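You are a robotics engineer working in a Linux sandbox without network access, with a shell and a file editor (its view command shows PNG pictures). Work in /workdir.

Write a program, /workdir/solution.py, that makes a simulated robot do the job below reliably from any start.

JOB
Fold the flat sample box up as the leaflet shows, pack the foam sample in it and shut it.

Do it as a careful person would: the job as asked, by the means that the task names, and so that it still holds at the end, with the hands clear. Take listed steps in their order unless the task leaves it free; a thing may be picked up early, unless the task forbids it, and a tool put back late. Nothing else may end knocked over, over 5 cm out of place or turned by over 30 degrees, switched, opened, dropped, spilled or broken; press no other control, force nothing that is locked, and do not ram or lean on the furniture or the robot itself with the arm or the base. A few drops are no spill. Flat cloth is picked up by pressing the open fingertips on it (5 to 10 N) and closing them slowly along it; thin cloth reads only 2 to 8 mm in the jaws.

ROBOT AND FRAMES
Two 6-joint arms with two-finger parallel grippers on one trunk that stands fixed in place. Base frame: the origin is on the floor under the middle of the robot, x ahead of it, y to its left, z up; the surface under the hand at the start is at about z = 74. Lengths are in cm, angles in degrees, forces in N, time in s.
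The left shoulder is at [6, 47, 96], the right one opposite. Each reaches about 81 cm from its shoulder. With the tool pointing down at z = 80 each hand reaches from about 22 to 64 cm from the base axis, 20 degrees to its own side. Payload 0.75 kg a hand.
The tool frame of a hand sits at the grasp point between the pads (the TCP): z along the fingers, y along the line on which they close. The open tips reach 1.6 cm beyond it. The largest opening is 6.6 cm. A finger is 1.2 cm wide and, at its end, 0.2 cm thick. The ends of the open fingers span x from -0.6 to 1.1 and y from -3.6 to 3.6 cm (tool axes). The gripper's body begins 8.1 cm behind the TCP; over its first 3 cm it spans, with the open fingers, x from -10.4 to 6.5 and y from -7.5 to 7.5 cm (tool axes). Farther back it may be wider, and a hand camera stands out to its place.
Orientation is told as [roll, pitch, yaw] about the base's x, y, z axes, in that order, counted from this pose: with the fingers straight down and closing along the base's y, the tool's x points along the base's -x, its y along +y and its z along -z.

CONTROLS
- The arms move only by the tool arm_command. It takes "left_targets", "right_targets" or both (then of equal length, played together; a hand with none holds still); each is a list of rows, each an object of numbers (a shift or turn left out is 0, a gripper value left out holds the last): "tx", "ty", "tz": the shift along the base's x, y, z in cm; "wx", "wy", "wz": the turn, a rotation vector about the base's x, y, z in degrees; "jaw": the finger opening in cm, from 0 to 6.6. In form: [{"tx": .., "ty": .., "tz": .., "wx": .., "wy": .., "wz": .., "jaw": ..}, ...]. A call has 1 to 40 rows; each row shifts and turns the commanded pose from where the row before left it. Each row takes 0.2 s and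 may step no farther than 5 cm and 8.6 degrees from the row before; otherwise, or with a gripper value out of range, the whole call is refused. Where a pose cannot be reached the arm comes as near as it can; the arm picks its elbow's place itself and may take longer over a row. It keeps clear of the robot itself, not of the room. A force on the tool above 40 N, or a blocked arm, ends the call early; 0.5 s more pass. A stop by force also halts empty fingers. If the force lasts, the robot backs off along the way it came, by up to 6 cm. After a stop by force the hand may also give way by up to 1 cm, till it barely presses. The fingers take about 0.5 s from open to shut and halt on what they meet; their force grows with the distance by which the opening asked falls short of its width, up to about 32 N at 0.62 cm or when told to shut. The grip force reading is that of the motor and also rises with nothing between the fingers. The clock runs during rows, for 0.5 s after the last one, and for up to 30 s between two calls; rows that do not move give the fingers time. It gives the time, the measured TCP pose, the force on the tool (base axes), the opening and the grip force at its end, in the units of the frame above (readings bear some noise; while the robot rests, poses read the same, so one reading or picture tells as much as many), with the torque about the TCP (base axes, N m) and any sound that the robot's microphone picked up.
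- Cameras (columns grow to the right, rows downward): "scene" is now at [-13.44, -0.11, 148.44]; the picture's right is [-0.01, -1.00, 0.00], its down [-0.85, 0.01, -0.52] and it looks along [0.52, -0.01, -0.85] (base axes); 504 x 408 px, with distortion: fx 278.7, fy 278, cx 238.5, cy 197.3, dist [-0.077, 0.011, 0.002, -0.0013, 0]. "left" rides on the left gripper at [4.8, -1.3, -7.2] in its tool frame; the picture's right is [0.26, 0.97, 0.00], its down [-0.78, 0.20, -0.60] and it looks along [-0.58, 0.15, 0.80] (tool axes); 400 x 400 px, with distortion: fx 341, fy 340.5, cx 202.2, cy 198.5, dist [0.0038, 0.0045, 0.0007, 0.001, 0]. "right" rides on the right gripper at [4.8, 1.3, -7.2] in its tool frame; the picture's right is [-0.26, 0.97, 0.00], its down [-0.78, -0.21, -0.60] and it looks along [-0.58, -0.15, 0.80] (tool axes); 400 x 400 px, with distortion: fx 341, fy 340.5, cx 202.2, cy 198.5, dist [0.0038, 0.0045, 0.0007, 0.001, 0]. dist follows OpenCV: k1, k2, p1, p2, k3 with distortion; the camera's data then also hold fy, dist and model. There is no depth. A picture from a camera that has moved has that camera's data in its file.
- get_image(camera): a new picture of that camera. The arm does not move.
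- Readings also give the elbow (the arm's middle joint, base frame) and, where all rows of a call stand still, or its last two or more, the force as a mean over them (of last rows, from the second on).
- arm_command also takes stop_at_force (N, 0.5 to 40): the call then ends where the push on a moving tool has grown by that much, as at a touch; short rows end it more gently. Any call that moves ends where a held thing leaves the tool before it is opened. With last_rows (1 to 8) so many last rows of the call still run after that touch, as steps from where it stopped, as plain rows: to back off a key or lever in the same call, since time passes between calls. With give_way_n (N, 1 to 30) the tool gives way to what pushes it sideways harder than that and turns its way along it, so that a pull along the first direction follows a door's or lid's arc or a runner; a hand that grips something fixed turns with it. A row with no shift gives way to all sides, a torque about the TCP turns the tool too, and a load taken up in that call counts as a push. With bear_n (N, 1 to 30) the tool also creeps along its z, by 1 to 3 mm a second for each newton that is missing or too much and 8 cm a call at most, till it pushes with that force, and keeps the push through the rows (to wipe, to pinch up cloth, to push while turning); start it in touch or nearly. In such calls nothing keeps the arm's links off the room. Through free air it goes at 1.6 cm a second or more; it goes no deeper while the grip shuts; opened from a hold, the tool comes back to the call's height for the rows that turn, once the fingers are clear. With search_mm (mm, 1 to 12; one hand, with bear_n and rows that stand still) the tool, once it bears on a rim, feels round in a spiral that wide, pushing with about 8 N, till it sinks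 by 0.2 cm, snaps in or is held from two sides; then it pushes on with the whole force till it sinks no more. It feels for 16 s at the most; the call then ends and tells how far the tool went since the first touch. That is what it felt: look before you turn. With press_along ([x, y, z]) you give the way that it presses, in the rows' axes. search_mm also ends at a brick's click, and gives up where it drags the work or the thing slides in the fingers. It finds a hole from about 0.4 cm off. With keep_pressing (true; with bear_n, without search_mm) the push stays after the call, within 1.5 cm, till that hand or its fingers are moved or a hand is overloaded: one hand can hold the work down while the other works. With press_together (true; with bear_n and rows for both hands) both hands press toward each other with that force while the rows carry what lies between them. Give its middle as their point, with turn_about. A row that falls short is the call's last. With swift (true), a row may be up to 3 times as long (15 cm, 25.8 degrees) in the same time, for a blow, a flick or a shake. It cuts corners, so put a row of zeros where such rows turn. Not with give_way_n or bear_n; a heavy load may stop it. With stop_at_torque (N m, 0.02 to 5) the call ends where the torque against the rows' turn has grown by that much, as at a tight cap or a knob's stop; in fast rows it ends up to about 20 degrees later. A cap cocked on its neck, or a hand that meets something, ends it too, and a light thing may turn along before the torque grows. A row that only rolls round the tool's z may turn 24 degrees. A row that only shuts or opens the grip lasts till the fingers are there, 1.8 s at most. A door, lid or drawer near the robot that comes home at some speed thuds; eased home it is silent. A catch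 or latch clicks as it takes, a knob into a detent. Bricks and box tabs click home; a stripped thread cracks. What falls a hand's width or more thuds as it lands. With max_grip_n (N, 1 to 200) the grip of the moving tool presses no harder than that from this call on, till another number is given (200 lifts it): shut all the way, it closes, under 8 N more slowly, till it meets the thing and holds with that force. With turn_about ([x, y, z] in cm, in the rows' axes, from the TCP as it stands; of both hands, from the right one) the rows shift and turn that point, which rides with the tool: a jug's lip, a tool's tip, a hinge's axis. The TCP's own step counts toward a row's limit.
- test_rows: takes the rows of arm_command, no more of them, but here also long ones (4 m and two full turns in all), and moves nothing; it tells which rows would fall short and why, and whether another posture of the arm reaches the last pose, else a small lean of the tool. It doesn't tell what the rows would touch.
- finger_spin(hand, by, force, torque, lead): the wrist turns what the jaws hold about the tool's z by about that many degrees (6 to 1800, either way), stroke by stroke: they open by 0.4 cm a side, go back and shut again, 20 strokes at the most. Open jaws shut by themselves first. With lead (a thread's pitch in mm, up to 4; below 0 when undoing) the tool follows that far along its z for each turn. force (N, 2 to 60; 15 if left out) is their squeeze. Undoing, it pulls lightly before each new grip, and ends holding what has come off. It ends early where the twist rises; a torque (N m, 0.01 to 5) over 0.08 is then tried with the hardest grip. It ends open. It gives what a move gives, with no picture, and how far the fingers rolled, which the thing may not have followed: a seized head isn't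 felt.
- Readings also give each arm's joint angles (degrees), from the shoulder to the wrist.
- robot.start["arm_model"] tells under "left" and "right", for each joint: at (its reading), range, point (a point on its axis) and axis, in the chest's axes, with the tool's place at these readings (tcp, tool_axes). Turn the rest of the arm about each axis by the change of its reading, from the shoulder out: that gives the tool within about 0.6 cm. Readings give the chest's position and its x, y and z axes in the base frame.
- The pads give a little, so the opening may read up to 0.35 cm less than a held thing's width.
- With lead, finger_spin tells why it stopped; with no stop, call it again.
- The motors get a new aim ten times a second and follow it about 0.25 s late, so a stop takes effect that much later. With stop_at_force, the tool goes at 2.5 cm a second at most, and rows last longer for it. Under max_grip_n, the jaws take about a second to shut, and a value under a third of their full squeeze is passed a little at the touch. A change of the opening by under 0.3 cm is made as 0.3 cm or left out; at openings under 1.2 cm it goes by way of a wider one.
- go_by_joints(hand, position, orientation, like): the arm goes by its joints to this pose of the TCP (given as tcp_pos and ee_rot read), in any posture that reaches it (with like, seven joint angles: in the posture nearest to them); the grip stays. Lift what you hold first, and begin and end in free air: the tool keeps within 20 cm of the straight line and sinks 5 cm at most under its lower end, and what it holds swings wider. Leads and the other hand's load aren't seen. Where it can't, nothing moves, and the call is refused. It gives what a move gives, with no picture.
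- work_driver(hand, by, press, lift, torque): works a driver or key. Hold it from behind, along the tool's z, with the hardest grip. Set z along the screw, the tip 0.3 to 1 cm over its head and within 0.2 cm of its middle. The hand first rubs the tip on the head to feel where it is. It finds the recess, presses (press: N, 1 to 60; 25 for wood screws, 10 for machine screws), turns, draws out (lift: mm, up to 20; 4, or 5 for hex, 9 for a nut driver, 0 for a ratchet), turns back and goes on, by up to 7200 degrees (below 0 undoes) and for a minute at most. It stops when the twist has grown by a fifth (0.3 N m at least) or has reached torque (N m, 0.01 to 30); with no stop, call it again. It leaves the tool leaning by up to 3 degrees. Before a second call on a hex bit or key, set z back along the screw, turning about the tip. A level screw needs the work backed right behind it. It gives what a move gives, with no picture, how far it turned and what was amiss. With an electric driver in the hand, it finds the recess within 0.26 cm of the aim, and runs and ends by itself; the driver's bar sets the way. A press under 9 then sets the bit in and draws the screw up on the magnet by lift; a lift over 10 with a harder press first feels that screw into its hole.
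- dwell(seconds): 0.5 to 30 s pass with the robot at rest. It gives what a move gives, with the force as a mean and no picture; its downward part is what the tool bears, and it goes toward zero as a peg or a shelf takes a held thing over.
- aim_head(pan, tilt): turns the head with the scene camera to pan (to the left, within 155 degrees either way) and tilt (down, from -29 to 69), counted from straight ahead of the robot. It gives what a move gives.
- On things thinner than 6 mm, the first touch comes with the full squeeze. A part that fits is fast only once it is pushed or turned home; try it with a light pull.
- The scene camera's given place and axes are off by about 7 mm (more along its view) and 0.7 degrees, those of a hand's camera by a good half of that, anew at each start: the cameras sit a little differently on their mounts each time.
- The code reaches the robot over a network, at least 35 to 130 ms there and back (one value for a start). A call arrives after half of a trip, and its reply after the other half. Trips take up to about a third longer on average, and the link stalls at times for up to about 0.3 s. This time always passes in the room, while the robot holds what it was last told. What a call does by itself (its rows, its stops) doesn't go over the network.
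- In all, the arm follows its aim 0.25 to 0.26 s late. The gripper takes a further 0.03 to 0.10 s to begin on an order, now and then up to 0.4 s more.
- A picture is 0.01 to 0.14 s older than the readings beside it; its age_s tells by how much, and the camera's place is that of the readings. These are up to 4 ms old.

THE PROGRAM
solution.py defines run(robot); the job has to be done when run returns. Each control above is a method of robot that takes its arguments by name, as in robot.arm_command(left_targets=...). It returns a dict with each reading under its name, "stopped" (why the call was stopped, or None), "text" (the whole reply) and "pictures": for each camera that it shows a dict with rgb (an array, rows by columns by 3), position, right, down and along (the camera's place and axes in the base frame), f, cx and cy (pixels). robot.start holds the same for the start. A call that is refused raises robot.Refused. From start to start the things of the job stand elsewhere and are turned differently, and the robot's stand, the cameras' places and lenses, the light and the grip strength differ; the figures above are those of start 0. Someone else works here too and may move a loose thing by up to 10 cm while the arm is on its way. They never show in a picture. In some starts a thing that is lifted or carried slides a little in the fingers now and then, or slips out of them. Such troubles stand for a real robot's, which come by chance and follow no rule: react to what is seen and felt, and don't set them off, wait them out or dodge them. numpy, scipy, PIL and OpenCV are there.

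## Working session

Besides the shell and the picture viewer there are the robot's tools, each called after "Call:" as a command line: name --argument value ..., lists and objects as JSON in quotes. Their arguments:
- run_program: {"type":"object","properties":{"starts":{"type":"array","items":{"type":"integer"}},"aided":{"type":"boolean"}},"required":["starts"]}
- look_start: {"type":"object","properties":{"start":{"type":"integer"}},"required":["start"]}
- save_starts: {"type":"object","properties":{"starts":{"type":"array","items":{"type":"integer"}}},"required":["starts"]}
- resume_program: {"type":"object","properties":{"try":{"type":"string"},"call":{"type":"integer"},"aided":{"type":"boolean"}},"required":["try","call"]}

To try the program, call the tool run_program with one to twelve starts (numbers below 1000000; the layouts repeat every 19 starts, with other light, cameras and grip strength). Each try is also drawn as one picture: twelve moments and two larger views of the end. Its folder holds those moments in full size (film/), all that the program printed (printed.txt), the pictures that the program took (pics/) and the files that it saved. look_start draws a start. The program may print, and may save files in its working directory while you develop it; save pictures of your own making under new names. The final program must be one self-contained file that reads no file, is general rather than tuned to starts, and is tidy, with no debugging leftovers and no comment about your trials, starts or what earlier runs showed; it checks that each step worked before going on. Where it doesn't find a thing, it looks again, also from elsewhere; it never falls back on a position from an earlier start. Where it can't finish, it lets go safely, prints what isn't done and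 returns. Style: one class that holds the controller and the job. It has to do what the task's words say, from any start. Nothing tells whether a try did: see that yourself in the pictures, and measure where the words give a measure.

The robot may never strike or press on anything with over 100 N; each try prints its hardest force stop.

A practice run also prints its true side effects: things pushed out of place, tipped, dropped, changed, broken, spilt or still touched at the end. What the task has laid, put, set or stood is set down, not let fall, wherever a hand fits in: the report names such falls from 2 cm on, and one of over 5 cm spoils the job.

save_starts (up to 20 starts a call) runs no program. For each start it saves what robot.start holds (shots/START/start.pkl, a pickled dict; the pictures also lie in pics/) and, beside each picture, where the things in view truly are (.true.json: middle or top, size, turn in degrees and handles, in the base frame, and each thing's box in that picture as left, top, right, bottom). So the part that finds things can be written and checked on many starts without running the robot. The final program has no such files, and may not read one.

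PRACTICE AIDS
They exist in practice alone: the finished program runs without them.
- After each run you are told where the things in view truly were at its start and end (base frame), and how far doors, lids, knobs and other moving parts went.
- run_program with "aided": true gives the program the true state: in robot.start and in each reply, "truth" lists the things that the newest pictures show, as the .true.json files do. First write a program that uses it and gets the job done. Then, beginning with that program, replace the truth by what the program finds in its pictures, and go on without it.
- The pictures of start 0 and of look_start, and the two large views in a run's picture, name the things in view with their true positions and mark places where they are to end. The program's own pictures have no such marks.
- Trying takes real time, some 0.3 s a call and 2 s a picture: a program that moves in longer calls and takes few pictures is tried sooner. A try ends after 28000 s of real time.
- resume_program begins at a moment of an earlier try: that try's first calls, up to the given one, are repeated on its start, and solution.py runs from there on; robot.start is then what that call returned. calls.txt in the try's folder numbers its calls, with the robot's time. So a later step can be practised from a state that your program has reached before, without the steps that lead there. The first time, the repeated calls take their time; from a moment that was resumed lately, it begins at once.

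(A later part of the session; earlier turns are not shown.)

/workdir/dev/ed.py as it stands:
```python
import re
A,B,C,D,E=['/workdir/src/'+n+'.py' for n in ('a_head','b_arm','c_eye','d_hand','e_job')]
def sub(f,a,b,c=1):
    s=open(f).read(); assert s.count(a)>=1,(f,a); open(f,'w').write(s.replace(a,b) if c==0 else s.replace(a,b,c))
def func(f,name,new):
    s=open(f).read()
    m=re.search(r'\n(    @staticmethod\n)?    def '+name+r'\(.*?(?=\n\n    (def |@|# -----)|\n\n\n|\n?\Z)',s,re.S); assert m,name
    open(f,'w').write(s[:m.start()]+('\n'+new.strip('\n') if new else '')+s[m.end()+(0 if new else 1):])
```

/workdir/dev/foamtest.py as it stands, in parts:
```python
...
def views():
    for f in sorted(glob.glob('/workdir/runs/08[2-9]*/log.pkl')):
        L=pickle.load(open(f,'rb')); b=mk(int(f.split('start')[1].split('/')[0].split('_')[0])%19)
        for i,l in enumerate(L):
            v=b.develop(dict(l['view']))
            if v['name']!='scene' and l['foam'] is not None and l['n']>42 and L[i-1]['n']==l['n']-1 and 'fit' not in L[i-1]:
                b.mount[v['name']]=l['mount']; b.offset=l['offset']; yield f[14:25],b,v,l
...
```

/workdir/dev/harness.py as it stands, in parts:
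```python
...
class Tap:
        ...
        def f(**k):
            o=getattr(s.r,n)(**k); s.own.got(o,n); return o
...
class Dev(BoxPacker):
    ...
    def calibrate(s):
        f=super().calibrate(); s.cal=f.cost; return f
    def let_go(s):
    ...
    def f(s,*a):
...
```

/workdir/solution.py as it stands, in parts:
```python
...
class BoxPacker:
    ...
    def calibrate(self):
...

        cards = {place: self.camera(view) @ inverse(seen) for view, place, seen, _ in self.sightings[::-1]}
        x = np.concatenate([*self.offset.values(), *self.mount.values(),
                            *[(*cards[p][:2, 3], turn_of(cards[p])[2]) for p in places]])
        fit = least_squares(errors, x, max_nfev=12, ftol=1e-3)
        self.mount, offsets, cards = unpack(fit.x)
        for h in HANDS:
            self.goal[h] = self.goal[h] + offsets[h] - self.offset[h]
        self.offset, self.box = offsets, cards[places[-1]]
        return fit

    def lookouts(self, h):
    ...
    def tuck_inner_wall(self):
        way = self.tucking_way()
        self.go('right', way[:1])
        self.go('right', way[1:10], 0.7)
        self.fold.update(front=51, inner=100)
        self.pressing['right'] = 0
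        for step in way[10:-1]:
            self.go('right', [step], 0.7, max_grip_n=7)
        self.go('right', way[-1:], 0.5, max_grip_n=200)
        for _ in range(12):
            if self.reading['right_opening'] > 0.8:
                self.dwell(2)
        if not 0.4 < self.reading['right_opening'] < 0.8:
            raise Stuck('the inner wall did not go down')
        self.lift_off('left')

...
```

View /tmp/a.png

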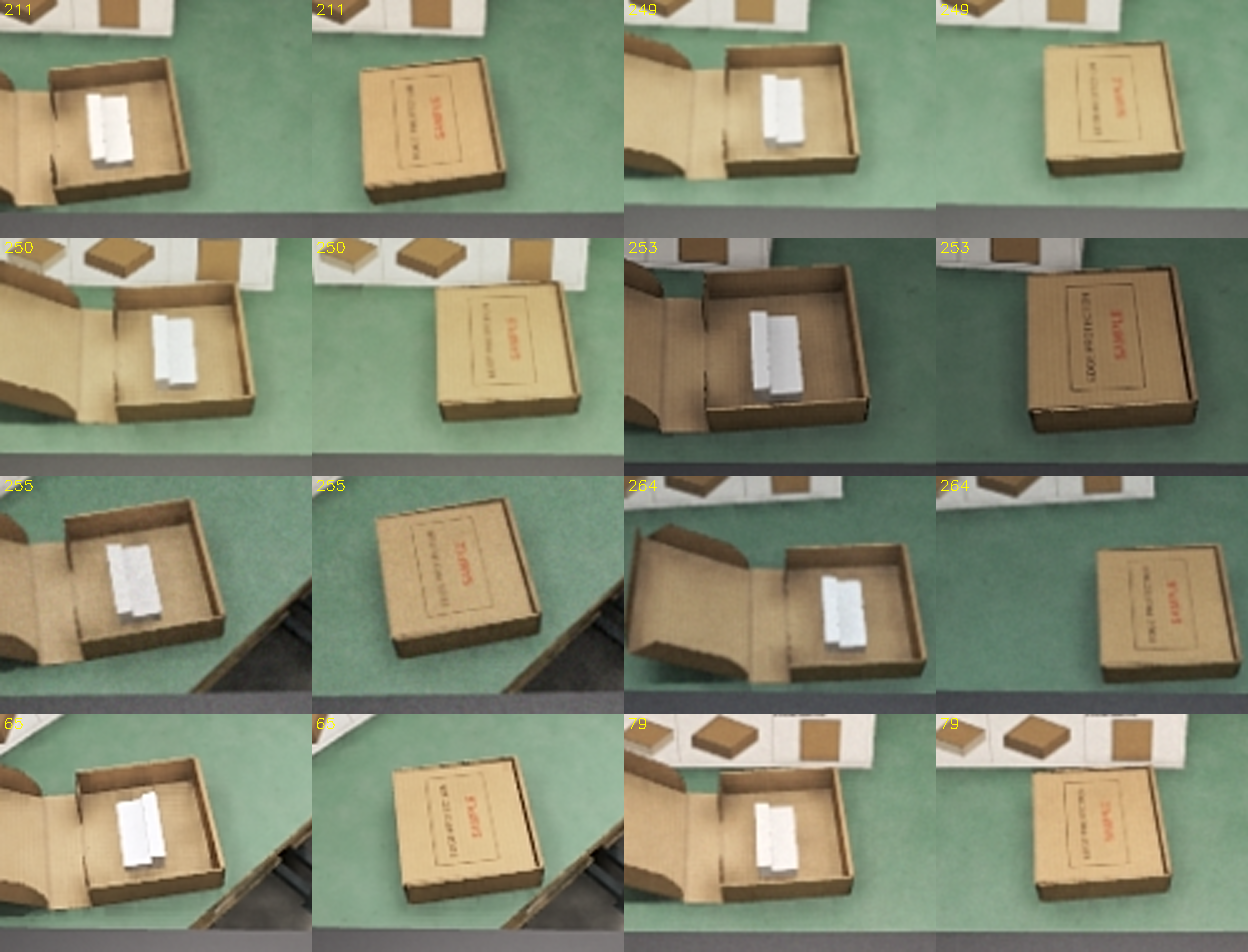

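```bash
cd /workdir && cat > /tmp/e.py <<'E'
exec(open('/workdir/dev/ed.py').read())
sub(E,"if self.reading['right_opening'] > 0.8:\n","if self.reading['right_opening'] >= 0.8:\n")
sub(C,"""        self.offset, self.box = offsets, cards[places[-1]]
        return fit
""","""        self.offset, self.box = offsets, cards[places[-1]]
""")
sub(C,"""to these views; tells whether they bear it out.\"\"\"""","""to these views.

        Gives how many edge samples bear the fit out and how many speak against it.
        \"\"\"""")
s=open('/workdir/dev/harness.py').read()
s=s.replace("f=super().calibrate(); s.cal=f.cost; return f","super().calibrate(); s.cal=0")
open('/workdir/dev/harness.py','w').write(s)
E
python3 /tmp/e.py && cat src/*.py > solution.py && python3 -m py_compile solution.py && cp solution.py /tmp/final_v3.py && rm -rf /tmp/src_v3 && cp -r src /tmp/src_v3; awk 'length>120{print FNR}' solution.py; python3 -m pyflakes solution.py 2>&1 | head; grep -nE 'open\(|pickle|truth|print\(' solution.py; grep -nE '^\s*#|  # ' solution.py | grep -v -- '-----' | cut -c1-135; tail -5 solution.py
```

```text
python3.13: No module named pyflakes
1978:                    print(f'While {name}: {trouble}.')
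1982:                print('Not done: ' + ', '.join(name for name, _ in steps[i:]) + '.')
1984:        print('The box is folded, packed and shut.')
22:# The arms: play in each joint, and sag for each cm by which the hand's weight levers on it.
25:# The middle of a fingertip's edge, and balls (x, y, z, radius) round the gripper's body, in tool axes.
30:# The front edge and the top of the robot's own platform.
32:# The table's depth and width, the leaflet's width and height, and the foam's length, width and
33:# height with the height of its base and the width of its ridge.
37:# The colours of the card, the table and all grey things under white light.
39:# The points of a plan view of the table.
42:# The cut of the card. For each panel: its parent, a point on its crease, the direction in which
43:# it leads away from that crease, and its outline, all as the card lies flat.
67:# The width of a side, and the angle from which a finger can sweep it up.
69:# Where along the front wall the right hand lifts it and where it tucks the inner wall in, and how low it grips it then.
71:# How the back wall and the lid stand, once bent, while the wings are rolled in.
73:# The ranges in which these folds are looked for while the lid is being shut.
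75:# The place (x, y, yaw) at which both arms reach the box best.
77:# Room (cm, or thirds of a joint's degrees) with which the box is left where it is, and beyond which more is no better.
182:        # For the hands that bear on something: by how many degrees the shoulder is aimed too low.
186:        # Corrections: for each camera its turn and shift on its mount, for each arm its joints' offsets.
192:        # The folds that are being worked on, with the range in which each is looked for; how often each was bent.
195:        # Where the box lay when the present step went wrong, and the grips by which it would not slide.
330:                # Jaws that only brushed or squashed something: the move goes on.
396:        # The robot guards itself by its uncorrected readings and with a margin; what is left beyond that is surer.
476:                    if not (p[1] < -19.8 and 3.2 < abs(p[0]) < 7.4):    # the tabs
668:        if view['name'] in HANDS:    # It may lie in the hand's shadow, but its colour shows well from so near.
672:        # The floor beyond the table may be as pale as the foam.
1345:        # Leaning fingers are set off along the wall, to keep them as far from its corner as upright ones.
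1364:                    # Fingertips that press dig in unless they trail, the more so as they go away from their shoulder.
1760:            # Back from the side on which the fingertip slipped off; else nearer to the inner wall.
1777:        # The scene camera makes the near wing look a little farther in than it is, and the far one less.
        print('The box is folded, packed and shut.')


def run(robot):
    BoxPacker(robot).run()
```

Call:
run_program --starts '[266,267,268,269,270,271,272,273,274,275]'

```text
start 266: the program ran to its end; ended at 1250 s after 525 calls; force stops 0; side effects: none; picture: runs/092_start266/film.png
truly, at the start (base frame, cm): flat sample box middle [31.4, 1.5, 74.1], turned -12.0 degrees; foam sample middle [34.4, -22.8, 75.8], turned 118.0 degrees; flat sample box inside top [31.5, 1.6, 74.2], turned -12.0 degrees; flat sample box right front ear middle [41.0, -12.4, 74.1], turned to -0.0 degrees (shut 90.0, open 0.0); flat sample box inner wall middle [27.9, -15.4, 74.1], turned to -0.0 degrees (shut 90.0, open 0.0); flat sample box wall top middle [28.5, -12.6, 74.1], turned to -0.0 degrees (shut 90.0, open 0.0); flat sample box front wall middle [29.1, -9.9, 74.1], turned to -0.0 degrees (shut 90.0, open 0.0); flat sample box back wall middle [33.8, 12.8, 74.1], turned to -0.0 degrees (shut 90.0, open 0.0); flat sample box right side middle [43.4, -1.0, 74.1], turned to 0.0 degrees (shut 90.0, open 0.0); flat sample box right back ear middle [45.7, 10.2, 74.1], turned to 0.0 degrees (shut 90.0, open 0.0); flat sample box left back ear middle [21.9, 15.2, 74.1], turned to 0.0 degrees (shut 90.0, open 0.0); flat sample box lid middle [36.1, 23.8, 74.1], turned to 0.0 degrees (shut 90.0, open 0.0); flat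 sample box left side middle [19.5, 4.0, 74.1], turned to 0.0 degrees (shut 90.0, open 0.0); leaflet for the sample box middle [61.8, 8.8, 87.3], turned -92.0 degrees; flat sample box right lid wing middle [47.2, 21.8, 74.1], turned to 0.0 degrees (shut 90.0, open 0.0); flat sample box left lid wing middle [25.1, 26.4, 74.1], turned to 0.0 degrees (shut 90.0, open 0.0)
truly, at the end (base frame, cm): flat sample box middle [36.1, 0.3, 74.1], turned 3.0 degrees; foam sample middle [36.3, 1.0, 75.9], turned -177.0 degrees; flat sample box inside top [36.1, 0.4, 74.2], turned 3.0 degrees; flat sample box wall top middle [36.6, -8.5, 79.3], turned to 93.8 degrees (shut 90.0, open 0.0); flat sample box left front ear middle [29.9, -8.8, 76.7], turned to 89.6 degrees (shut 90.0, open 0.0); flat sample box front wall middle [36.6, -8.7, 76.7], turned to 89.5 degrees (shut 90.0, open 0.0); flat sample box inner wall middle [36.6, -8.2, 76.7], turned to 85.4 degrees (shut 90.0, open 0.0); flat sample box right front ear middle [43.3, -8.1, 76.7], turned to 89.6 degrees (shut 90.0, open 0.0)
truly, parts that move: flat sample box right front ear turns from 90 (shut) to 0 (open) degrees: -0 at the start, -18.2 to 155.3 on the way, 89.6 at the end; flat sample box inner wall turns from 90 (shut) to 0 (open) degrees: -0 at the start, -0.1 to 106.7 on the way, 85.4 at the end; flat sample box wall top turns from 90 (shut) to 0 (open) degrees: -0 at the start, -0.1 to 99.5 on the way, 93.8 at the end; flat sample box front wall turns from 90 (shut) to 0 (open) degrees: -0 at the start, -0 to 90.5 on the way, 89.5 at the end; flat sample box back wall turns from 90 (shut) to 0 (open) degrees: -0 at the start, -7.3 to 85.5 on the way, 85.5 at the end; flat sample box right side turns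 from 90 (shut) to 0 (open) degrees: 0 at the start, 0 to 145.9 on the way, 89.5 at the end; flat sample box right back ear turns from 90 (shut) to 0 (open) degrees: 0 at the start, -4.9 to 153.9 on the way, 86.6 at the end; flat sample box left back ear turns from 90 (shut) to 0 (open) degrees: 0 at the start, -30.4 to 156.2 on the way, 88.5 at the end
The box is folded, packed and shut.

start 267: the program ran to its end; ended at 929 s after 398 calls; force stops 0; side effects: none; picture: runs/092_start267/film.png
truly, at the start (base frame, cm): flat sample box middle [40.9, 18.4, 74.1], turned 31.0 degrees; foam sample middle [46.0, -13.9, 75.7], turned -79.0 degrees; flat sample box inside top [40.9, 18.5, 74.2], turned 31.0 degrees; flat sample box back wall middle [34.9, 28.3, 74.1], turned to -0.0 degrees (shut 90.0, open 0.0); flat sample box left side middle [30.5, 12.1, 74.1], turned to 0.0 degrees (shut 90.0, open 0.0); flat sample box left back ear middle [24.5, 21.9, 74.1], turned to 0.0 degrees (shut 90.0, open 0.0); flat sample box right side middle [51.4, 24.8, 74.1], turned to 0.0 degrees (shut 90.0, open 0.0); flat sample box front wall middle [46.9, 8.5, 74.1], turned to -0.0 degrees (shut 90.0, open 0.0); flat sample box right back ear middle [45.4, 34.6, 74.1], turned to 0.0 degrees (shut 90.0, open 0.0); flat sample box left front ear middle [36.5, 2.1, 74.1], turned to -0.0 degrees (shut 90.0, open 0.0); flat sample box wall top middle [48.4, 6.1, 74.1], turned to -0.0 degrees (shut 90.0, open 0.0); flat sample box lid middle [29.1, 37.9, 74.1], turned to -0.0 degrees (shut 90.0, open 0.0); flat sample box inner wall middle [49.8, 3.7, 74.1], turned to -0.0 degrees (shut 90.0, open 0.0); flat sample box right front ear middle [57.4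, 14.8, 74.1], turned to -0.0 degrees (shut 90.0, open 0.0); flat sample box left lid wing middle [19.2, 32.3, 74.1], turned to 0.0 degrees (shut 90.0, open 0.0); flat sample box right lid wing middle [38.6, 44.1, 74.1], turned to 0.0 degrees (shut 90.0, open 0.0)
truly, at the end (base frame, cm): flat sample box middle [35.4, 0.7, 74.1], turned 3.0 degrees; flat sample box wall top middle [35.9, -8.0, 79.3], turned to 91.0 degrees (shut 90.0, open 0.0); flat sample box right back ear middle [41.7, 9.8, 76.7], turned to 89.5 degrees (shut 90.0, open 0.0); flat sample box front wall middle [35.9, -8.3, 76.7], turned to 89.5 degrees (shut 90.0, open 0.0); flat sample box inner wall middle [35.9, -7.7, 76.7], turned to 88.2 degrees (shut 90.0, open 0.0); flat sample box right front ear middle [42.6, -7.6, 76.7], turned to 89.6 degrees (shut 90.0, open 0.0)
truly, parts that move: flat sample box back wall turns from 90 (shut) to 0 (open) degrees: -0 at the start, -7.3 to 90.4 on the way, 90.4 at the end; flat sample box left side turns from 90 (shut) to 0 (open) degrees: 0 at the start, 0 to 147.7 on the way, 89.5 at the end; flat sample box left back ear turns from 90 (shut) to 0 (open) degrees: 0 at the start, -23.8 to 157.7 on the way, 88.7 at the end; flat sample box right side turns from 90 (shut) to 0 (open) degrees: 0 at the start, 0 to 141.5 on the way, 89.5 at the end; flat sample box front wall turns from 90 (shut) to 0 (open) degrees: -0 at the start, -0 to 90.6 on the way, 89.5 at the end; flat sample box right back ear turns from 90 (shut) to 0 (open) degrees: 0 at the start, -7.8 to 156 on the way, 89.5 at the end; flat sample box left front ear turns from 90 (shut) to 0 (open) degrees: -0 at the start, -23.9 to 155.2 on the way, 89.6 at the end; flat sample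 box wall top turns from 90 (shut) to 0 (open) degrees: -0 at the start, -0 to 98.2 on the way, 91 at the end
The box is folded, packed and shut.

start 268: the program ran to its end; ended at 1196 s after 516 calls; force stops 0; side effects: none; picture: runs/092_start268/film.png
truly, at the start (base frame, cm): flat sample box middle [30.5, 9.8, 74.1], turned 8.0 degrees; foam sample middle [43.5, -16.6, 75.7], turned -27.0 degrees; flat sample box inside top [30.5, 9.9, 74.2], turned 8.0 degrees; flat sample box inner wall middle [32.8, -7.2, 74.1], turned to -0.0 degrees (shut 90.0, open 0.0); flat sample box wall top middle [32.5, -4.4, 74.1], turned to -0.0 degrees (shut 90.0, open 0.0); flat sample box front wall middle [32.1, -1.6, 74.1], turned to -0.0 degrees (shut 90.0, open 0.0); flat sample box back wall middle [28.9, 21.3, 74.1], turned to -0.0 degrees (shut 90.0, open 0.0); flat sample box right back ear middle [41.0, 22.9, 74.1], turned to 0.0 degrees (shut 90.0, open 0.0); flat sample box right side middle [42.6, 11.5, 74.1], turned to 0.0 degrees (shut 90.0, open 0.0); flat sample box right front ear middle [44.1, -0.1, 74.1], turned to -0.0 degrees (shut 90.0, open 0.0); flat sample box lid middle [27.4, 32.4, 74.1], turned to 0.0 degrees (shut 90.0, open 0.0); flat sample box right lid wing middle [38.6, 34.3, 74.1], turned to 0.0 degrees (shut 90.0, open 0.0); leaflet for the sample box middle [63.7, 19.7, 87.3], turned -93.0 degrees; flat sample box lid flap middle [25.9, 43.1, 74.1], turned to 0.0 degrees (shut 90.0, open 0.0)
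truly, at the end (base frame, cm): flat sample box middle [37.2, 1.2, 74.1], turned 4.0 degrees; flat sample box inside top [37.1, 1.3, 74.2], turned 4.0 degrees; flat sample box wall top middle [37.8, -7.6, 79.3], turned to 94.3 degrees (shut 90.0, open 0.0); flat sample box back wall middle [36.5, 10.2, 76.7], turned to 87.8 degrees (shut 90.0, open 0.0); flat sample box front wall middle [37.8, -7.8, 76.7], turned to 89.5 degrees (shut 90.0, open 0.0); flat sample box right back ear middle [43.4, 10.4, 76.7], turned to 89.5 degrees (shut 90.0, open 0.0); flat sample box inner wall middle [37.7, -7.3, 76.7], turned to 84.9 degrees (shut 90.0, open 0.0); leaflet for the sample box middle [63.7, 19.7, 87.3], turned -93.0 degrees; flat sample box right front ear middle [44.4, -7.1, 76.7], turned to 89.6 degrees (shut 90.0, open 0.0)
truly, parts that move: flat sample box inner wall turns from 90 (shut) to 0 (open) degrees: -0 at the start, -0 to 109 on the way, 84.9 at the end; flat sample box wall top turns from 90 (shut) to 0 (open) degrees: -0 at the start, -0 to 101 on the way, 94.3 at the end; flat sample box front wall turns from 90 (shut) to 0 (open) degrees: -0 at the start, -0 to 90.5 on the way, 89.5 at the end; flat sample box back wall turns from 90 (shut) to 0 (open) degrees: -0 at the start, -7.5 to 90.5 on the way, 87.8 at the end; flat sample box right back ear turns from 90 (shut) to 0 (open) degrees: 0 at the start, -10.2 to 156.7 on the way, 89.5 at the end; flat sample box right side turns from 90 (shut) to 0 (open) degrees: 0 at the start, 0 to 142.7 on the way, 89.7 at the end; flat sample box right front ear turns from 90 (shut) to 0 (open) degrees: -0 at the start, -10.3 to 154.2 on the way, 89.6 at the end; flat sample box lid turns from 90 (shut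) to 0 (open) degrees: 0 at the start, -5.2 to 94.2 on the way, 94.2 at the end
While folding the front wall: a move ended early: out of reach.
The box is folded, packed and shut.

start 269: the program ran to its end; ended at 1251 s after 561 calls; force stops 0; side effects: none; picture: runs/092_start269/film.png
truly, at the start (base frame, cm): flat sample box middle [32.1, 6.4, 74.1], turned 14.0 degrees; foam sample middle [33.4, -19.2, 75.7], turned -160.0 degrees; flat sample box inside top [32.1, 6.5, 74.2], turned 14.0 degrees; flat sample box inner wall middle [36.1, -10.3, 74.1], turned to -0.0 degrees (shut 90.0, open 0.0); flat sample box back wall middle [29.4, 17.6, 74.1], turned to -0.0 degrees (shut 90.0, open 0.0); flat sample box wall top middle [35.5, -7.6, 74.1], turned to -0.0 degrees (shut 90.0, open 0.0); flat sample box left front ear middle [23.0, -7.8, 74.1], turned to -0.0 degrees (shut 90.0, open 0.0); flat sample box front wall middle [34.8, -4.9, 74.1], turned to -0.0 degrees (shut 90.0, open 0.0); flat sample box right back ear middle [41.2, 20.4, 74.1], turned to 0.0 degrees (shut 90.0, open 0.0); flat sample box right side middle [44.0, 9.2, 74.1], turned to 0.0 degrees (shut 90.0, open 0.0); flat sample box lid middle [26.7, 28.5, 74.1], turned to 0.0 degrees (shut 90.0, open 0.0); flat sample box right lid wing middle [37.6, 31.5, 74.1], turned to 0.0 degrees (shut 90.0, open 0.0); flat sample box left side middle [20.2, 3.5, 74.1], turned to 0.0 degrees (shut 90.0, open 0.0); leaflet for the sample box middle [59.8, 8.3, 87.3], turned -92.0 degrees; flat sample box right front ear middle [46.7, -2.1, 74.1], turned to -0.0 degrees (shut 90.0, open 0.0); flat sample box lid flap middle [24.2, 39.0, 74.1], turned to 0.0 degrees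 (shut 90.0, open 0.0)
truly, at the end (base frame, cm): flat sample box middle [36.4, 1.1, 74.1], turned 4.0 degrees; flat sample box wall top middle [37.1, -7.7, 79.3], turned to 91.5 degrees (shut 90.0, open 0.0); flat sample box back wall middle [35.8, 10.1, 76.7], turned to 87.9 degrees (shut 90.0, open 0.0); flat sample box right back ear middle [42.6, 10.3, 76.7], turned to 89.5 degrees (shut 90.0, open 0.0); flat sample box inner wall middle [37.1, -7.4, 76.7], turned to 87.7 degrees (shut 90.0, open 0.0); flat sample box lid flap middle [37.0, -7.0, 76.5], turned to 85.7 degrees (shut 90.0, open 0.0)
truly, parts that move: flat sample box inner wall turns from 90 (shut) to 0 (open) degrees: -0 at the start, -0 to 107.1 on the way, 87.7 at the end; flat sample box back wall turns from 90 (shut) to 0 (open) degrees: -0 at the start, -7.2 to 90.5 on the way, 87.9 at the end; flat sample box wall top turns from 90 (shut) to 0 (open) degrees: -0 at the start, -0 to 99.5 on the way, 91.5 at the end; flat sample box left front ear turns from 90 (shut) to 0 (open) degrees: -0 at the start, -0.3 to 154.7 on the way, 89.6 at the end; flat sample box front wall turns from 90 (shut) to 0 (open) degrees: -0 at the start, -0 to 90.5 on the way, 89.5 at the end; flat sample box right back ear turns from 90 (shut) to 0 (open) degrees: 0 at the start, -11.1 to 154.1 on the way, 89.5 at the end; flat sample box right side turns from 90 (shut) to 0 (open) degrees: 0 at the start, 0 to 143.2 on the way, 89.5 at the end; flat sample box lid turns from 90 (shut) to 0 (open) degrees: 0 at the start, -5.2 to 94.2 on the way, 94.2 at the end
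The box is folded, packed and shut.

start 270: the program ran to its end; ended at 1069 s after 457 calls; force stops 0; side effects: none; picture: runs/092_start270/film.png
truly, at the start (base frame, cm): flat sample box middle [36.2, 4.1, 74.1], turned 10.0 degrees; foam sample middle [36.8, -24.4, 75.7], turned 47.0 degrees; flat sample box inside top [36.2, 4.3, 74.2], turned 10.0 degrees; flat sample box back wall middle [34.1, 15.5, 74.1], turned to -0.0 degrees (shut 90.0, open 0.0); flat sample box inner wall middle [39.2, -12.8, 74.1], turned to -0.0 degrees (shut 90.0, open 0.0); flat sample box left front ear middle [26.2, -9.5, 74.1], turned to -0.0 degrees (shut 90.0, open 0.0); flat sample box wall top middle [38.7, -10.0, 74.1], turned to -0.0 degrees (shut 90.0, open 0.0); flat sample box front wall middle [38.2, -7.3, 74.1], turned to -0.0 degrees (shut 90.0, open 0.0); flat sample box left back ear middle [22.2, 13.3, 74.1], turned to 0.0 degrees (shut 90.0, open 0.0); flat sample box lid middle [32.1, 26.5, 74.1], turned to 0.0 degrees (shut 90.0, open 0.0); flat sample box right back ear middle [46.1, 17.6, 74.1], turned to 0.0 degrees (shut 90.0, open 0.0); flat sample box left side middle [24.2, 2.0, 74.1], turned to 0.0 degrees (shut 90.0, open 0.0); flat sample box left lid wing middle [20.9, 24.9, 74.1], turned to 0.0 degrees (shut 90.0, open 0.0); flat sample box right side middle [48.2, 6.3, 74.1], turned to 0.0 degrees (shut 90.0, open 0.0); flat sample box right lid wing middle [43.2, 28.9, 74.1], turned to 0.0 degrees (shut 90.0, open 0.0); flat sample box right front ear middle [50.2, -5.2, 74.1], turned to -0.0 degrees (shut 90.0, open 0.0)
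truly, at the end (base frame, cm): flat sample box middle [36.2, 1.6, 74.1], turned 3.0 degrees; flat sample box back wall middle [35.7, 10.6, 76.7], turned to 87.8 degrees (shut 90.0, open 0.0); flat sample box wall top middle [36.7, -7.2, 79.3], turned to 94.2 degrees (shut 90.0, open 0.0); flat sample box right back ear middle [42.5, 10.7, 76.7], turned to 89.5 degrees (shut 90.0, open 0.0); flat sample box inner wall middle [36.7, -6.9, 76.7], turned to 85.0 degrees (shut 90.0, open 0.0); flat sample box lid flap middle [36.7, -6.6, 76.5], turned to 85.6 degrees (shut 90.0, open 0.0)
truly, parts that move: flat sample box back wall turns from 90 (shut) to 0 (open) degrees: -0 at the start, -8.1 to 90.4 on the way, 87.8 at the end; flat sample box inner wall turns from 90 (shut) to 0 (open) degrees: -0 at the start, -0 to 107.6 on the way, 85 at the end; flat sample box left front ear turns from 90 (shut) to 0 (open) degrees: -0 at the start, -6 to 156.9 on the way, 89.6 at the end; flat sample box wall top turns from 90 (shut) to 0 (open) degrees: -0 at the start, -0 to 102.8 on the way, 94.2 at the end; flat sample box front wall turns from 90 (shut) to 0 (open) degrees: -0 at the start, -0 to 90.5 on the way, 89.5 at the end; flat sample box left back ear turns from 90 (shut) to 0 (open) degrees: 0 at the start, -6 to 158.8 on the way, 89.5 at the end; flat sample box lid turns from 90 (shut) to 0 (open) degrees: 0 at the start, -6.1 to 94.3 on the way, 94.2 at the end; flat sample box right back ear turns from 90 (shut) to 0 (open) degrees: 0 at the start, -10.4 to 156.9 on the way, 89.5 at the end
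The box is folded, packed and shut.

start 271: the program ran to its end; ended at 1223 s after 544 calls; force stops 0; side effects: none; picture: runs/092_start271/film.png
truly, at the start (base frame, cm): flat sample box middle [32.0, 28.4, 74.1], turned -6.0 degrees; foam sample middle [38.2, -4.1, 75.7], turned 107.0 degrees; flat sample box inside top [32.0, 28.6, 74.2], turned -6.0 degrees; flat sample box inner wall middle [30.3, 11.3, 74.1], turned to -0.0 degrees (shut 90.0, open 0.0); flat sample box wall top middle [30.6, 14.1, 74.1], turned to -0.0 degrees (shut 90.0, open 0.0); flat sample box front wall middle [30.9, 16.9, 74.1], turned to -0.0 degrees (shut 90.0, open 0.0); flat sample box right front ear middle [43.0, 15.6, 74.1], turned to -0.0 degrees (shut 90.0, open 0.0); flat sample box back wall middle [33.2, 40.0, 74.1], turned to -0.0 degrees (shut 90.0, open 0.0); flat sample box left back ear middle [21.1, 41.1, 74.1], turned to 0.0 degrees (shut 90.0, open 0.0); flat sample box right back ear middle [45.3, 38.7, 74.1], turned to 0.0 degrees (shut 90.0, open 0.0); flat sample box lid middle [34.3, 51.1, 74.1], turned to 0.0 degrees (shut 90.0, open 0.0); flat sample box left side middle [19.9, 29.7, 74.1], turned to 0.0 degrees (shut 90.0, open 0.0); flat sample box right side middle [44.2, 27.2, 74.1], turned to 0.0 degrees (shut 90.0, open 0.0); flat sample box left lid wing middle [23.1, 52.6, 74.1], turned to 0.0 degrees (shut 90.0, open 0.0); flat sample box right lid wing middle [45.6, 50.4, 74.1], turned to 0.0 degrees (shut 90.0, open 0.0); leaflet for the sample box middle [61.3, 31.2, 87.3], turned -95.0 degrees
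truly, at the end (base frame, cm): flat sample box middle [35.8, 0.5, 74.1], turned 4.0 degrees; foam sample middle [35.7, 1.0, 75.9], turned -176.0 degrees; flat sample box inside top [35.8, 0.6, 74.2], turned 4.0 degrees; leaflet for the sample box middle [61.3, 31.2, 87.3], turned -95.0 degrees; yellow t-shirt middle [25.9, -68.9, 77.5], its own corners (two of the hem, then the upper outer ends) [[17.9, -68.4, 74.2], [25.6, -66.5, 74.1], [27.7, -78.9, 74.1], [19.9, -61.7, 74.3]], the middle of its top edge [35.2, -74.1, 74.2], 18% lying open; flat sample box wall top middle [36.5, -8.3, 79.3], turned to 94.6 degrees (shut 90.0, open 0.0); flat sample box back wall middle [35.2, 9.5, 76.7], turned to 87.8 degrees (shut 90.0, open 0.0); flat sample box left front ear middle [29.8, -8.8, 76.7], turned to 89.6 degrees (shut 90.0, open 0.0); flat sample box front wall middle [36.5, -8.5, 76.7], turned to 89.5 degrees (shut 90.0, open 0.0); flat sample box inner wall middle [36.5, -8.0, 76.7], turned to 84.6 degrees (shut 90.0, open 0.0); flat sample box right back ear middle [42.0, 9.7, 76.7], turned to 89.5 degrees (shut 90.0, open 0.0); flat sample box right front ear middle [43.1, -7.8, 76.7], turned to 89.6 degrees (shut 90.0, open 0.0)
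truly, parts that move: flat sample box inner wall turns from 90 (shut) to 0 (open) degrees: -0 at the start, -0 to 107.9 on the way, 84.6 at the end; flat sample box wall top turns from 90 (shut) to 0 (open) degrees: -0 at the start, -0 to 102.8 on the way, 94.6 at the end; flat sample box front wall turns from 90 (shut) to 0 (open) degrees: -0 at the start, -0 to 90.5 on the way, 89.5 at the end; flat sample box right front ear turns from 90 (shut) to 0 (open) degrees: -0 at the start, -20.1 to 154.3 on the way, 89.6 at the end; flat sample box back wall turns from 90 (shut) to 0 (open) degrees: -0 at the start, -2.5 to 90.5 on the way, 87.8 at the end; flat sample box left back ear turns from 90 (shut) to 0 (open) degrees: 0 at the start, -27.7 to 155.9 on the way, 87.8 at the end; flat sample box right back ear turns from 90 (shut) to 0 (open) degrees: 0 at the start, -20 to 155.8 on the way, 89.5 at the end; flat sample box lid turns from 90 (shut) to 0 (open) degrees: 0 at the start, -5.5 to 94.3 on the way, 94.1 at the end
The box is folded, packed and shut.

start 272: the program ran to its end; ended at 1365 s after 626 calls; force stops 0; side effects: none; picture: runs/092_start272/film.png
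truly, at the start (base frame, cm): flat sample box middle [27.3, 14.5, 74.1], turned 10.0 degrees; foam sample middle [35.4, -12.2, 75.7], turned -176.0 degrees; flat sample box inside top [27.3, 14.7, 74.2], turned 10.0 degrees; flat sample box right back ear middle [37.3, 28.0, 74.1], turned to 0.0 degrees (shut 90.0, open 0.0); flat sample box inner wall middle [30.2, -2.4, 74.1], turned to -0.0 degrees (shut 90.0, open 0.0); flat sample box back wall middle [25.3, 25.9, 74.1], turned to -0.0 degrees (shut 90.0, open 0.0); flat sample box right lid wing middle [34.5, 39.3, 74.1], turned to 0.0 degrees (shut 90.0, open 0.0); flat sample box wall top middle [29.8, 0.3, 74.1], turned to -0.0 degrees (shut 90.0, open 0.0); flat sample box lid middle [23.4, 37.0, 74.1], turned to 0.0 degrees (shut 90.0, open 0.0); flat sample box front wall middle [29.3, 3.1, 74.1], turned to -0.0 degrees (shut 90.0, open 0.0); flat sample box right side middle [39.3, 16.6, 74.1], turned to 0.0 degrees (shut 90.0, open 0.0); flat sample box right front ear middle [41.3, 5.2, 74.1], turned to -0.0 degrees (shut 90.0, open 0.0); leaflet for the sample box middle [60.1, 24.5, 87.3], turned -94.0 degrees; flat sample box lid flap middle [21.5, 47.6, 74.1], turned to 0.0 degrees (shut 90.0, open 0.0)
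truly, at the end (base frame, cm): flat sample box middle [35.9, 2.1, 74.1], turned 3.0 degrees; leaflet for the sample box middle [60.1, 24.5, 87.3], turned -94.0 degrees; flat sample box back wall middle [35.4, 11.2, 76.7], turned to 88.2 degrees (shut 90.0, open 0.0); flat sample box wall top middle [36.4, -6.6, 79.3], turned to 90.5 degrees (shut 90.0, open 0.0); flat sample box front wall middle [36.4, -6.8, 76.7], turned to 89.5 degrees (shut 90.0, open 0.0); flat sample box inner wall middle [36.4, -6.3, 76.7], turned to 88.7 degrees (shut 90.0, open 0.0); yellow t-shirt middle [25.9, -73.9, 77.5], its own corners (two of the hem, then the upper outer ends) [[18.0, -73.4, 74.2], [25.6, -71.5, 74.1], [27.7, -83.9, 74.1], [19.9, -66.7, 74.3]], the middle of its top edge [35.2, -79.1, 74.2], 18% lying open; flat sample box right front ear middle [43.1, -6.2, 76.7], turned to 89.6 degrees (shut 90.0, open 0.0)
truly, parts that move: flat sample box right back ear turns from 90 (shut) to 0 (open) degrees: 0 at the start, -21.7 to 154 on the way, 89.1 at the end; flat sample box inner wall turns from 90 (shut) to 0 (open) degrees: -0 at the start, -0 to 106.4 on the way, 88.7 at the end; flat sample box back wall turns from 90 (shut) to 0 (open) degrees: -0 at the start, -7.7 to 90.5 on the way, 88.2 at the end; flat sample box right lid wing turns from 90 (shut) to 0 (open) degrees: 0 at the start, -0.1 to 154 on the way, 90 at the end; flat sample box wall top turns from 90 (shut) to 0 (open) degrees: -0 at the start, -0 to 102.6 on the way, 90.5 at the end; flat sample box lid turns from 90 (shut) to 0 (open) degrees: 0 at the start, -5.5 to 93.9 on the way, 93.9 at the end; flat sample box front wall turns from 90 (shut) to 0 (open) degrees: -0 at the start, -0.1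 to 90.5 on the way, 89.5 at the end; flat sample box right side turns from 90 (shut) to 0 (open) degrees: 0 at the start, 0 to 146.9 on the way, 89.5 at the end
While raising the sides: the far side does not come up.
While packing the foam: the foam is not where it was.
The box is folded, packed and shut.

start 273: the program ran to its end; ended at 1020 s after 457 calls; force stops 0; side effects: none; picture: runs/092_start273/film.png
truly, at the start (base frame, cm): flat sample box middle [34.3, 19.0, 74.1], turned 17.0 degrees; foam sample middle [37.7, -7.3, 75.7], turned -173.0 degrees; flat sample box inside top [34.2, 19.1, 74.2], turned 17.0 degrees; flat sample box right back ear middle [42.5, 33.6, 74.1], turned to 0.0 degrees (shut 90.0, open 0.0); flat sample box inner wall middle [39.3, 2.6, 74.1], turned to -0.0 degrees (shut 90.0, open 0.0); flat sample box wall top middle [38.5, 5.2, 74.1], turned to -0.0 degrees (shut 90.0, open 0.0); leaflet for the sample box middle [65.1, 32.9, 87.3], turned -83.0 degrees; flat sample box right lid wing middle [38.3, 44.5, 74.1], turned to 0.0 degrees (shut 90.0, open 0.0); flat sample box front wall middle [37.7, 7.9, 74.1], turned to -0.0 degrees (shut 90.0, open 0.0); flat sample box back wall middle [30.9, 30.1, 74.1], turned to -0.0 degrees (shut 90.0, open 0.0); flat sample box left front ear middle [26.0, 4.3, 74.1], turned to -0.0 degrees (shut 90.0, open 0.0); flat sample box right side middle [45.9, 22.6, 74.1], turned to 0.0 degrees (shut 90.0, open 0.0); flat sample box lid middle [27.6, 40.8, 74.1], turned to 0.0 degrees (shut 90.0, open 0.0); flat sample box right front ear middle [49.3, 11.4, 74.1], turned to -0.0 degrees (shut 90.0, open 0.0); flat sample box left side middle [22.6, 15.4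, 74.1], turned to 0.0 degrees (shut 90.0, open 0.0); flat sample box lid flap middle [24.4, 51.1, 74.1], turned to 0.0 degrees (shut 90.0, open 0.0)
truly, at the end (base frame, cm): flat sample box middle [35.4, 1.0, 74.1], turned 4.0 degrees; yellow t-shirt middle [30.9, -68.9, 77.5], its own corners (two of the hem, then the upper outer ends) [[22.9, -68.4, 74.2], [30.6, -66.5, 74.1], [32.7, -78.9, 74.1], [24.9, -61.7, 74.3]], the middle of its top edge [40.2, -74.1, 74.2], 18% lying open; leaflet for the sample box middle [65.1, 32.9, 87.3], turned -83.0 degrees; flat sample box back wall middle [34.8, 10.0, 76.7], turned to 87.8 degrees (shut 90.0, open 0.0); flat sample box right back ear middle [41.6, 10.2, 76.7], turned to 89.5 degrees (shut 90.0, open 0.0); flat sample box wall top middle [35.9, -7.8, 79.3], turned to 94.9 degrees (shut 90.0, open 0.0); flat sample box front wall middle [35.9, -8.0, 76.7], turned to 89.5 degrees (shut 90.0, open 0.0); flat sample box inner wall middle [35.9, -7.5, 76.7], turned to 84.3 degrees (shut 90.0, open 0.0)
truly, parts that move: flat sample box right back ear turns from 90 (shut) to 0 (open) degrees: 0 at the start, -15.8 to 155.4 on the way, 89.5 at the end; flat sample box inner wall turns from 90 (shut) to 0 (open) degrees: -0 at the start, -0 to 107 on the way, 84.3 at the end; flat sample box wall top turns from 90 (shut) to 0 (open) degrees: -0 at the start, -0 to 102.5 on the way, 94.9 at the end; flat sample box right lid wing turns from 90 (shut) to 0 (open) degrees: 0 at the start, -1.3 to 152.7 on the way, 89.3 at the end; flat sample box front wall turns from 90 (shut) to 0 (open) degrees: -0 at the start, -0.1 to 90.5 on the way, 89.5 at the end; flat sample box back wall turns from 90 (shut) to 0 (open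) degrees: -0 at the start, -3.4 to 90.4 on the way, 87.8 at the end; flat sample box left front ear turns from 90 (shut) to 0 (open) degrees: -0 at the start, -26.4 to 157.4 on the way, 89.6 at the end; flat sample box right side turns from 90 (shut) to 0 (open) degrees: 0 at the start, 0 to 145.3 on the way, 89.7 at the end
While raising the sides: the far side does not come up.
The box is folded, packed and shut.

start 274: the program ran to its end; ended at 1302 s after 575 calls; force stops 0; side effects: none; picture: runs/092_start274/film.png
truly, at the start (base frame, cm): flat sample box middle [35.4, 11.3, 74.1], turned 61.0 degrees; foam sample middle [56.3, -8.9, 75.7], turned 170.0 degrees; flat sample box inside top [35.3, 11.3, 74.2], turned 61.0 degrees; flat sample box right side middle [41.3, 21.9, 74.1], turned to 0.0 degrees (shut 90.0, open 0.0); flat sample box right back ear middle [31.3, 27.5, 74.1], turned to 0.0 degrees (shut 90.0, open 0.0); flat sample box back wall middle [25.3, 16.9, 74.1], turned to -0.0 degrees (shut 90.0, open 0.0); flat sample box right front ear middle [51.5, 16.2, 74.1], turned to -0.0 degrees (shut 90.0, open 0.0); flat sample box front wall middle [45.5, 5.6, 74.1], turned to -0.0 degrees (shut 90.0, open 0.0); leaflet for the sample box middle [61.0, 33.6, 87.3], turned -44.0 degrees; flat sample box right lid wing middle [20.7, 32.4, 74.1], turned to 0.0 degrees (shut 90.0, open 0.0); flat sample box wall top middle [48.0, 4.3, 74.1], turned to -0.0 degrees (shut 90.0, open 0.0); flat sample box lid middle [15.5, 22.3, 74.1], turned to 0.0 degrees (shut 90.0, open 0.0); flat sample box left side middle [29.4, 0.6, 74.1], turned to 0.0 degrees (shut 90.0, open 0.0); flat sample box inner wall middle [50.4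, 2.9, 74.1], turned to -0.0 degrees (shut 90.0, open 0.0); flat sample box left front ear middle [39.6, -5.0, 74.1], turned to -0.0 degrees (shut 90.0, open 0.0)
truly, at the end (base frame, cm): flat sample box middle [41.6, -0.9, 74.1], turned 14.0 degrees; flat sample box inside top [41.6, -0.8, 74.2], turned 14.0 degrees; leaflet for the sample box middle [61.0, 33.6, 87.3], turned -44.0 degrees; flat sample box wall top middle [43.8, -9.4, 79.3], turned to 94.4 degrees (shut 90.0, open 0.0); flat sample box back wall middle [39.4, 7.9, 76.7], turned to 87.8 degrees (shut 90.0, open 0.0); flat sample box front wall middle [43.8, -9.6, 76.7], turned to 89.5 degrees (shut 90.0, open 0.0); flat sample box inner wall middle [43.7, -9.1, 76.7], turned to 84.8 degrees (shut 90.0, open 0.0); flat sample box right back ear middle [46.1, 9.3, 76.7], turned to 89.5 degrees (shut 90.0, open 0.0)
truly, parts that move: flat sample box right side turns from 90 (shut) to 0 (open) degrees: 0 at the start, 0 to 140.4 on the way, 89.7 at the end; flat sample box right back ear turns from 90 (shut) to 0 (open) degrees: 0 at the start, -5.5 to 155 on the way, 89.5 at the end; flat sample box back wall turns from 90 (shut) to 0 (open) degrees: -0 at the start, -7.9 to 90.5 on the way, 87.8 at the end; flat sample box right front ear turns from 90 (shut) to 0 (open) degrees: -0 at the start, -11.1 to 153.1 on the way, 89.6 at the end; flat sample box front wall turns from 90 (shut) to 0 (open) degrees: -0 at the start, -0 to 90.5 on the way, 89.5 at the end; flat sample box right lid wing turns from 90 (shut) to 0 (open) degrees: 0 at the start, -1.3 to 152 on the way, 89.1 at the end; flat sample box wall top turns from 90 (shut) to 0 (open) degrees: -0 at the start, -0 to 101.8 on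 the way, 94.4 at the end; flat sample box lid turns from 90 (shut) to 0 (open) degrees: 0 at the start, -5.9 to 94.3 on the way, 94.2 at the end
The box is folded, packed and shut.

start 275: the program ran to its end; ended at 163 s after 81 calls; force stops 0; side effects: none; picture: runs/092_start275/film.png
truly, at the start (base frame, cm): flat sample box middle [35.4, 13.5, 74.1], turned 2.0 degrees; foam sample middle [39.8, -20.0, 75.7], turned -135.0 degrees; flat sample box inside top [35.4, 13.6, 74.2], turned 2.0 degrees; flat sample box inner wall middle [36.0, -3.7, 74.1], turned to -0.0 degrees (shut 90.0, open 0.0); flat sample box wall top middle [35.9, -0.9, 74.1], turned to -0.0 degrees (shut 90.0, open 0.0); flat sample box back wall middle [35.0, 25.1, 74.1], turned to -0.0 degrees (shut 90.0, open 0.0); flat sample box front wall middle [35.8, 2.0, 74.1], turned to -0.0 degrees (shut 90.0, open 0.0); flat sample box left front ear middle [23.6, 1.5, 74.1], turned to -0.0 degrees (shut 90.0, open 0.0); flat sample box right back ear middle [47.2, 25.4, 74.1], turned to 0.0 degrees (shut 90.0, open 0.0); flat sample box left back ear middle [22.9, 24.6, 74.1], turned to 0.0 degrees (shut 90.0, open 0.0); flat sample box lid middle [34.7, 36.3, 74.1], turned to 0.0 degrees (shut 90.0, open 0.0); flat sample box right side middle [47.6, 13.9, 74.1], turned to 0.0 degrees (shut 90.0, open 0.0); flat sample box left side middle [23.2, 13.1, 74.1], turned to 0.0 degrees (shut 90.0, open 0.0); flat sample box right front ear middle [48.0, 2.3, 74.1], turned to -0.0 degrees (shut 90.0, open 0.0); flat sample box right lid wing middle [46.0, 37.0, 74.1], turned to 0.0 degrees (shut 90.0, open 0.0); flat sample box left lid wing middle [23.3, 36.3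, 74.1], turned to 0.0 degrees (shut 90.0, open 0.0)
truly, at the end (base frame, cm): flat sample box middle [35.3, -3.3, 74.1], turned 3.0 degrees; foam sample middle [62.1, -37.7, 75.7], turned -90.0 degrees; flat sample box inside top [35.3, -3.2, 74.2], turned 3.0 degrees; flat sample box lid flap middle [33.3, 30.2, 74.1], turned to 0.1 degrees (shut 90.0, open 0.0); flat sample box inner wall middle [36.3, -20.4, 74.1], turned to 0.0 degrees (shut 90.0, open 0.0); flat sample box lid middle [33.9, 19.5, 74.1], turned to 0.1 degrees (shut 90.0, open 0.0); flat sample box wall top middle [36.1, -17.7, 74.1], turned to 0.0 degrees (shut 90.0, open 0.0); flat sample box left lid wing middle [22.6, 19.2, 74.1], turned to 0.2 degrees (shut 90.0, open 0.0); flat sample box right lid wing middle [45.2, 20.5, 74.1], turned to 0.1 degrees (shut 90.0, open 0.0); flat sample box left front ear middle [23.8, -15.6, 74.1], turned to 0.2 degrees (shut 90.0, open 0.0); flat sample box front wall middle [36.0, -14.8, 74.1], turned to 0.2 degrees (shut 90.0, open 0.0); flat sample box right front ear middle [48.1, -14.2, 74.1], turned to 0.3 degrees (shut 90.0, open 0.0); flat sample box back wall middle [34.6, 8.3, 74.1], turned to -0.1 degrees (shut 90.0, open 0.0)
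truly, parts that move: flat sample box inner wall turns from 90 (shut) to 0 (open) degrees: -0 at the start, -0 to -0 on the way, 0 at the end; flat sample box wall top turns from 90 (shut) to 0 (open) degrees: -0 at the start, -0 to 0.1 on the way, 0 at the end; flat sample box back wall turns from 90 (shut) to 0 (open) degrees: -0 at the start, -0.2 to -0 on the way, -0.1 at the end; flat sample box front wall turns from 90 (shut) to 0 (open) degrees: -0 at the start, -0 to 0.2 on the way, 0.2 at the end; flat sample box left front ear turns from 90 (shut) to 0 (open) degrees: -0 at the start, -0 to 0.2 on the way, 0.2 at the end; flat sample box right back ear turns from 90 (shut) to 0 (open) degrees: 0 at the start, 0 to 0.2 on the way, 0.2 at the end; flat sample box left back ear turns from 90 (shut) to 0 (open) degrees: 0 at the start, 0 to 0.2 on the way, 0.2 at the end; flat sample box lid turns from 90 (shut) to 0 (open) degrees: 0 at the start, 0 to 0.1 on the way, 0.1 at the end
While raising the sides: the box does not look as it should.
While raising the sides: the box does not look as it should.
While raising the sides: the box does not look as it should.
While raising the sides: the box does not look as it should.
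While raising the sides: the box does not look as it should.
While raising the sides: the box does not look as it should.
Not done: raising the sides, folding the ears in, folding the front wall, bending the back wall, wings and flap, packing the foam, shutting the lid.
```

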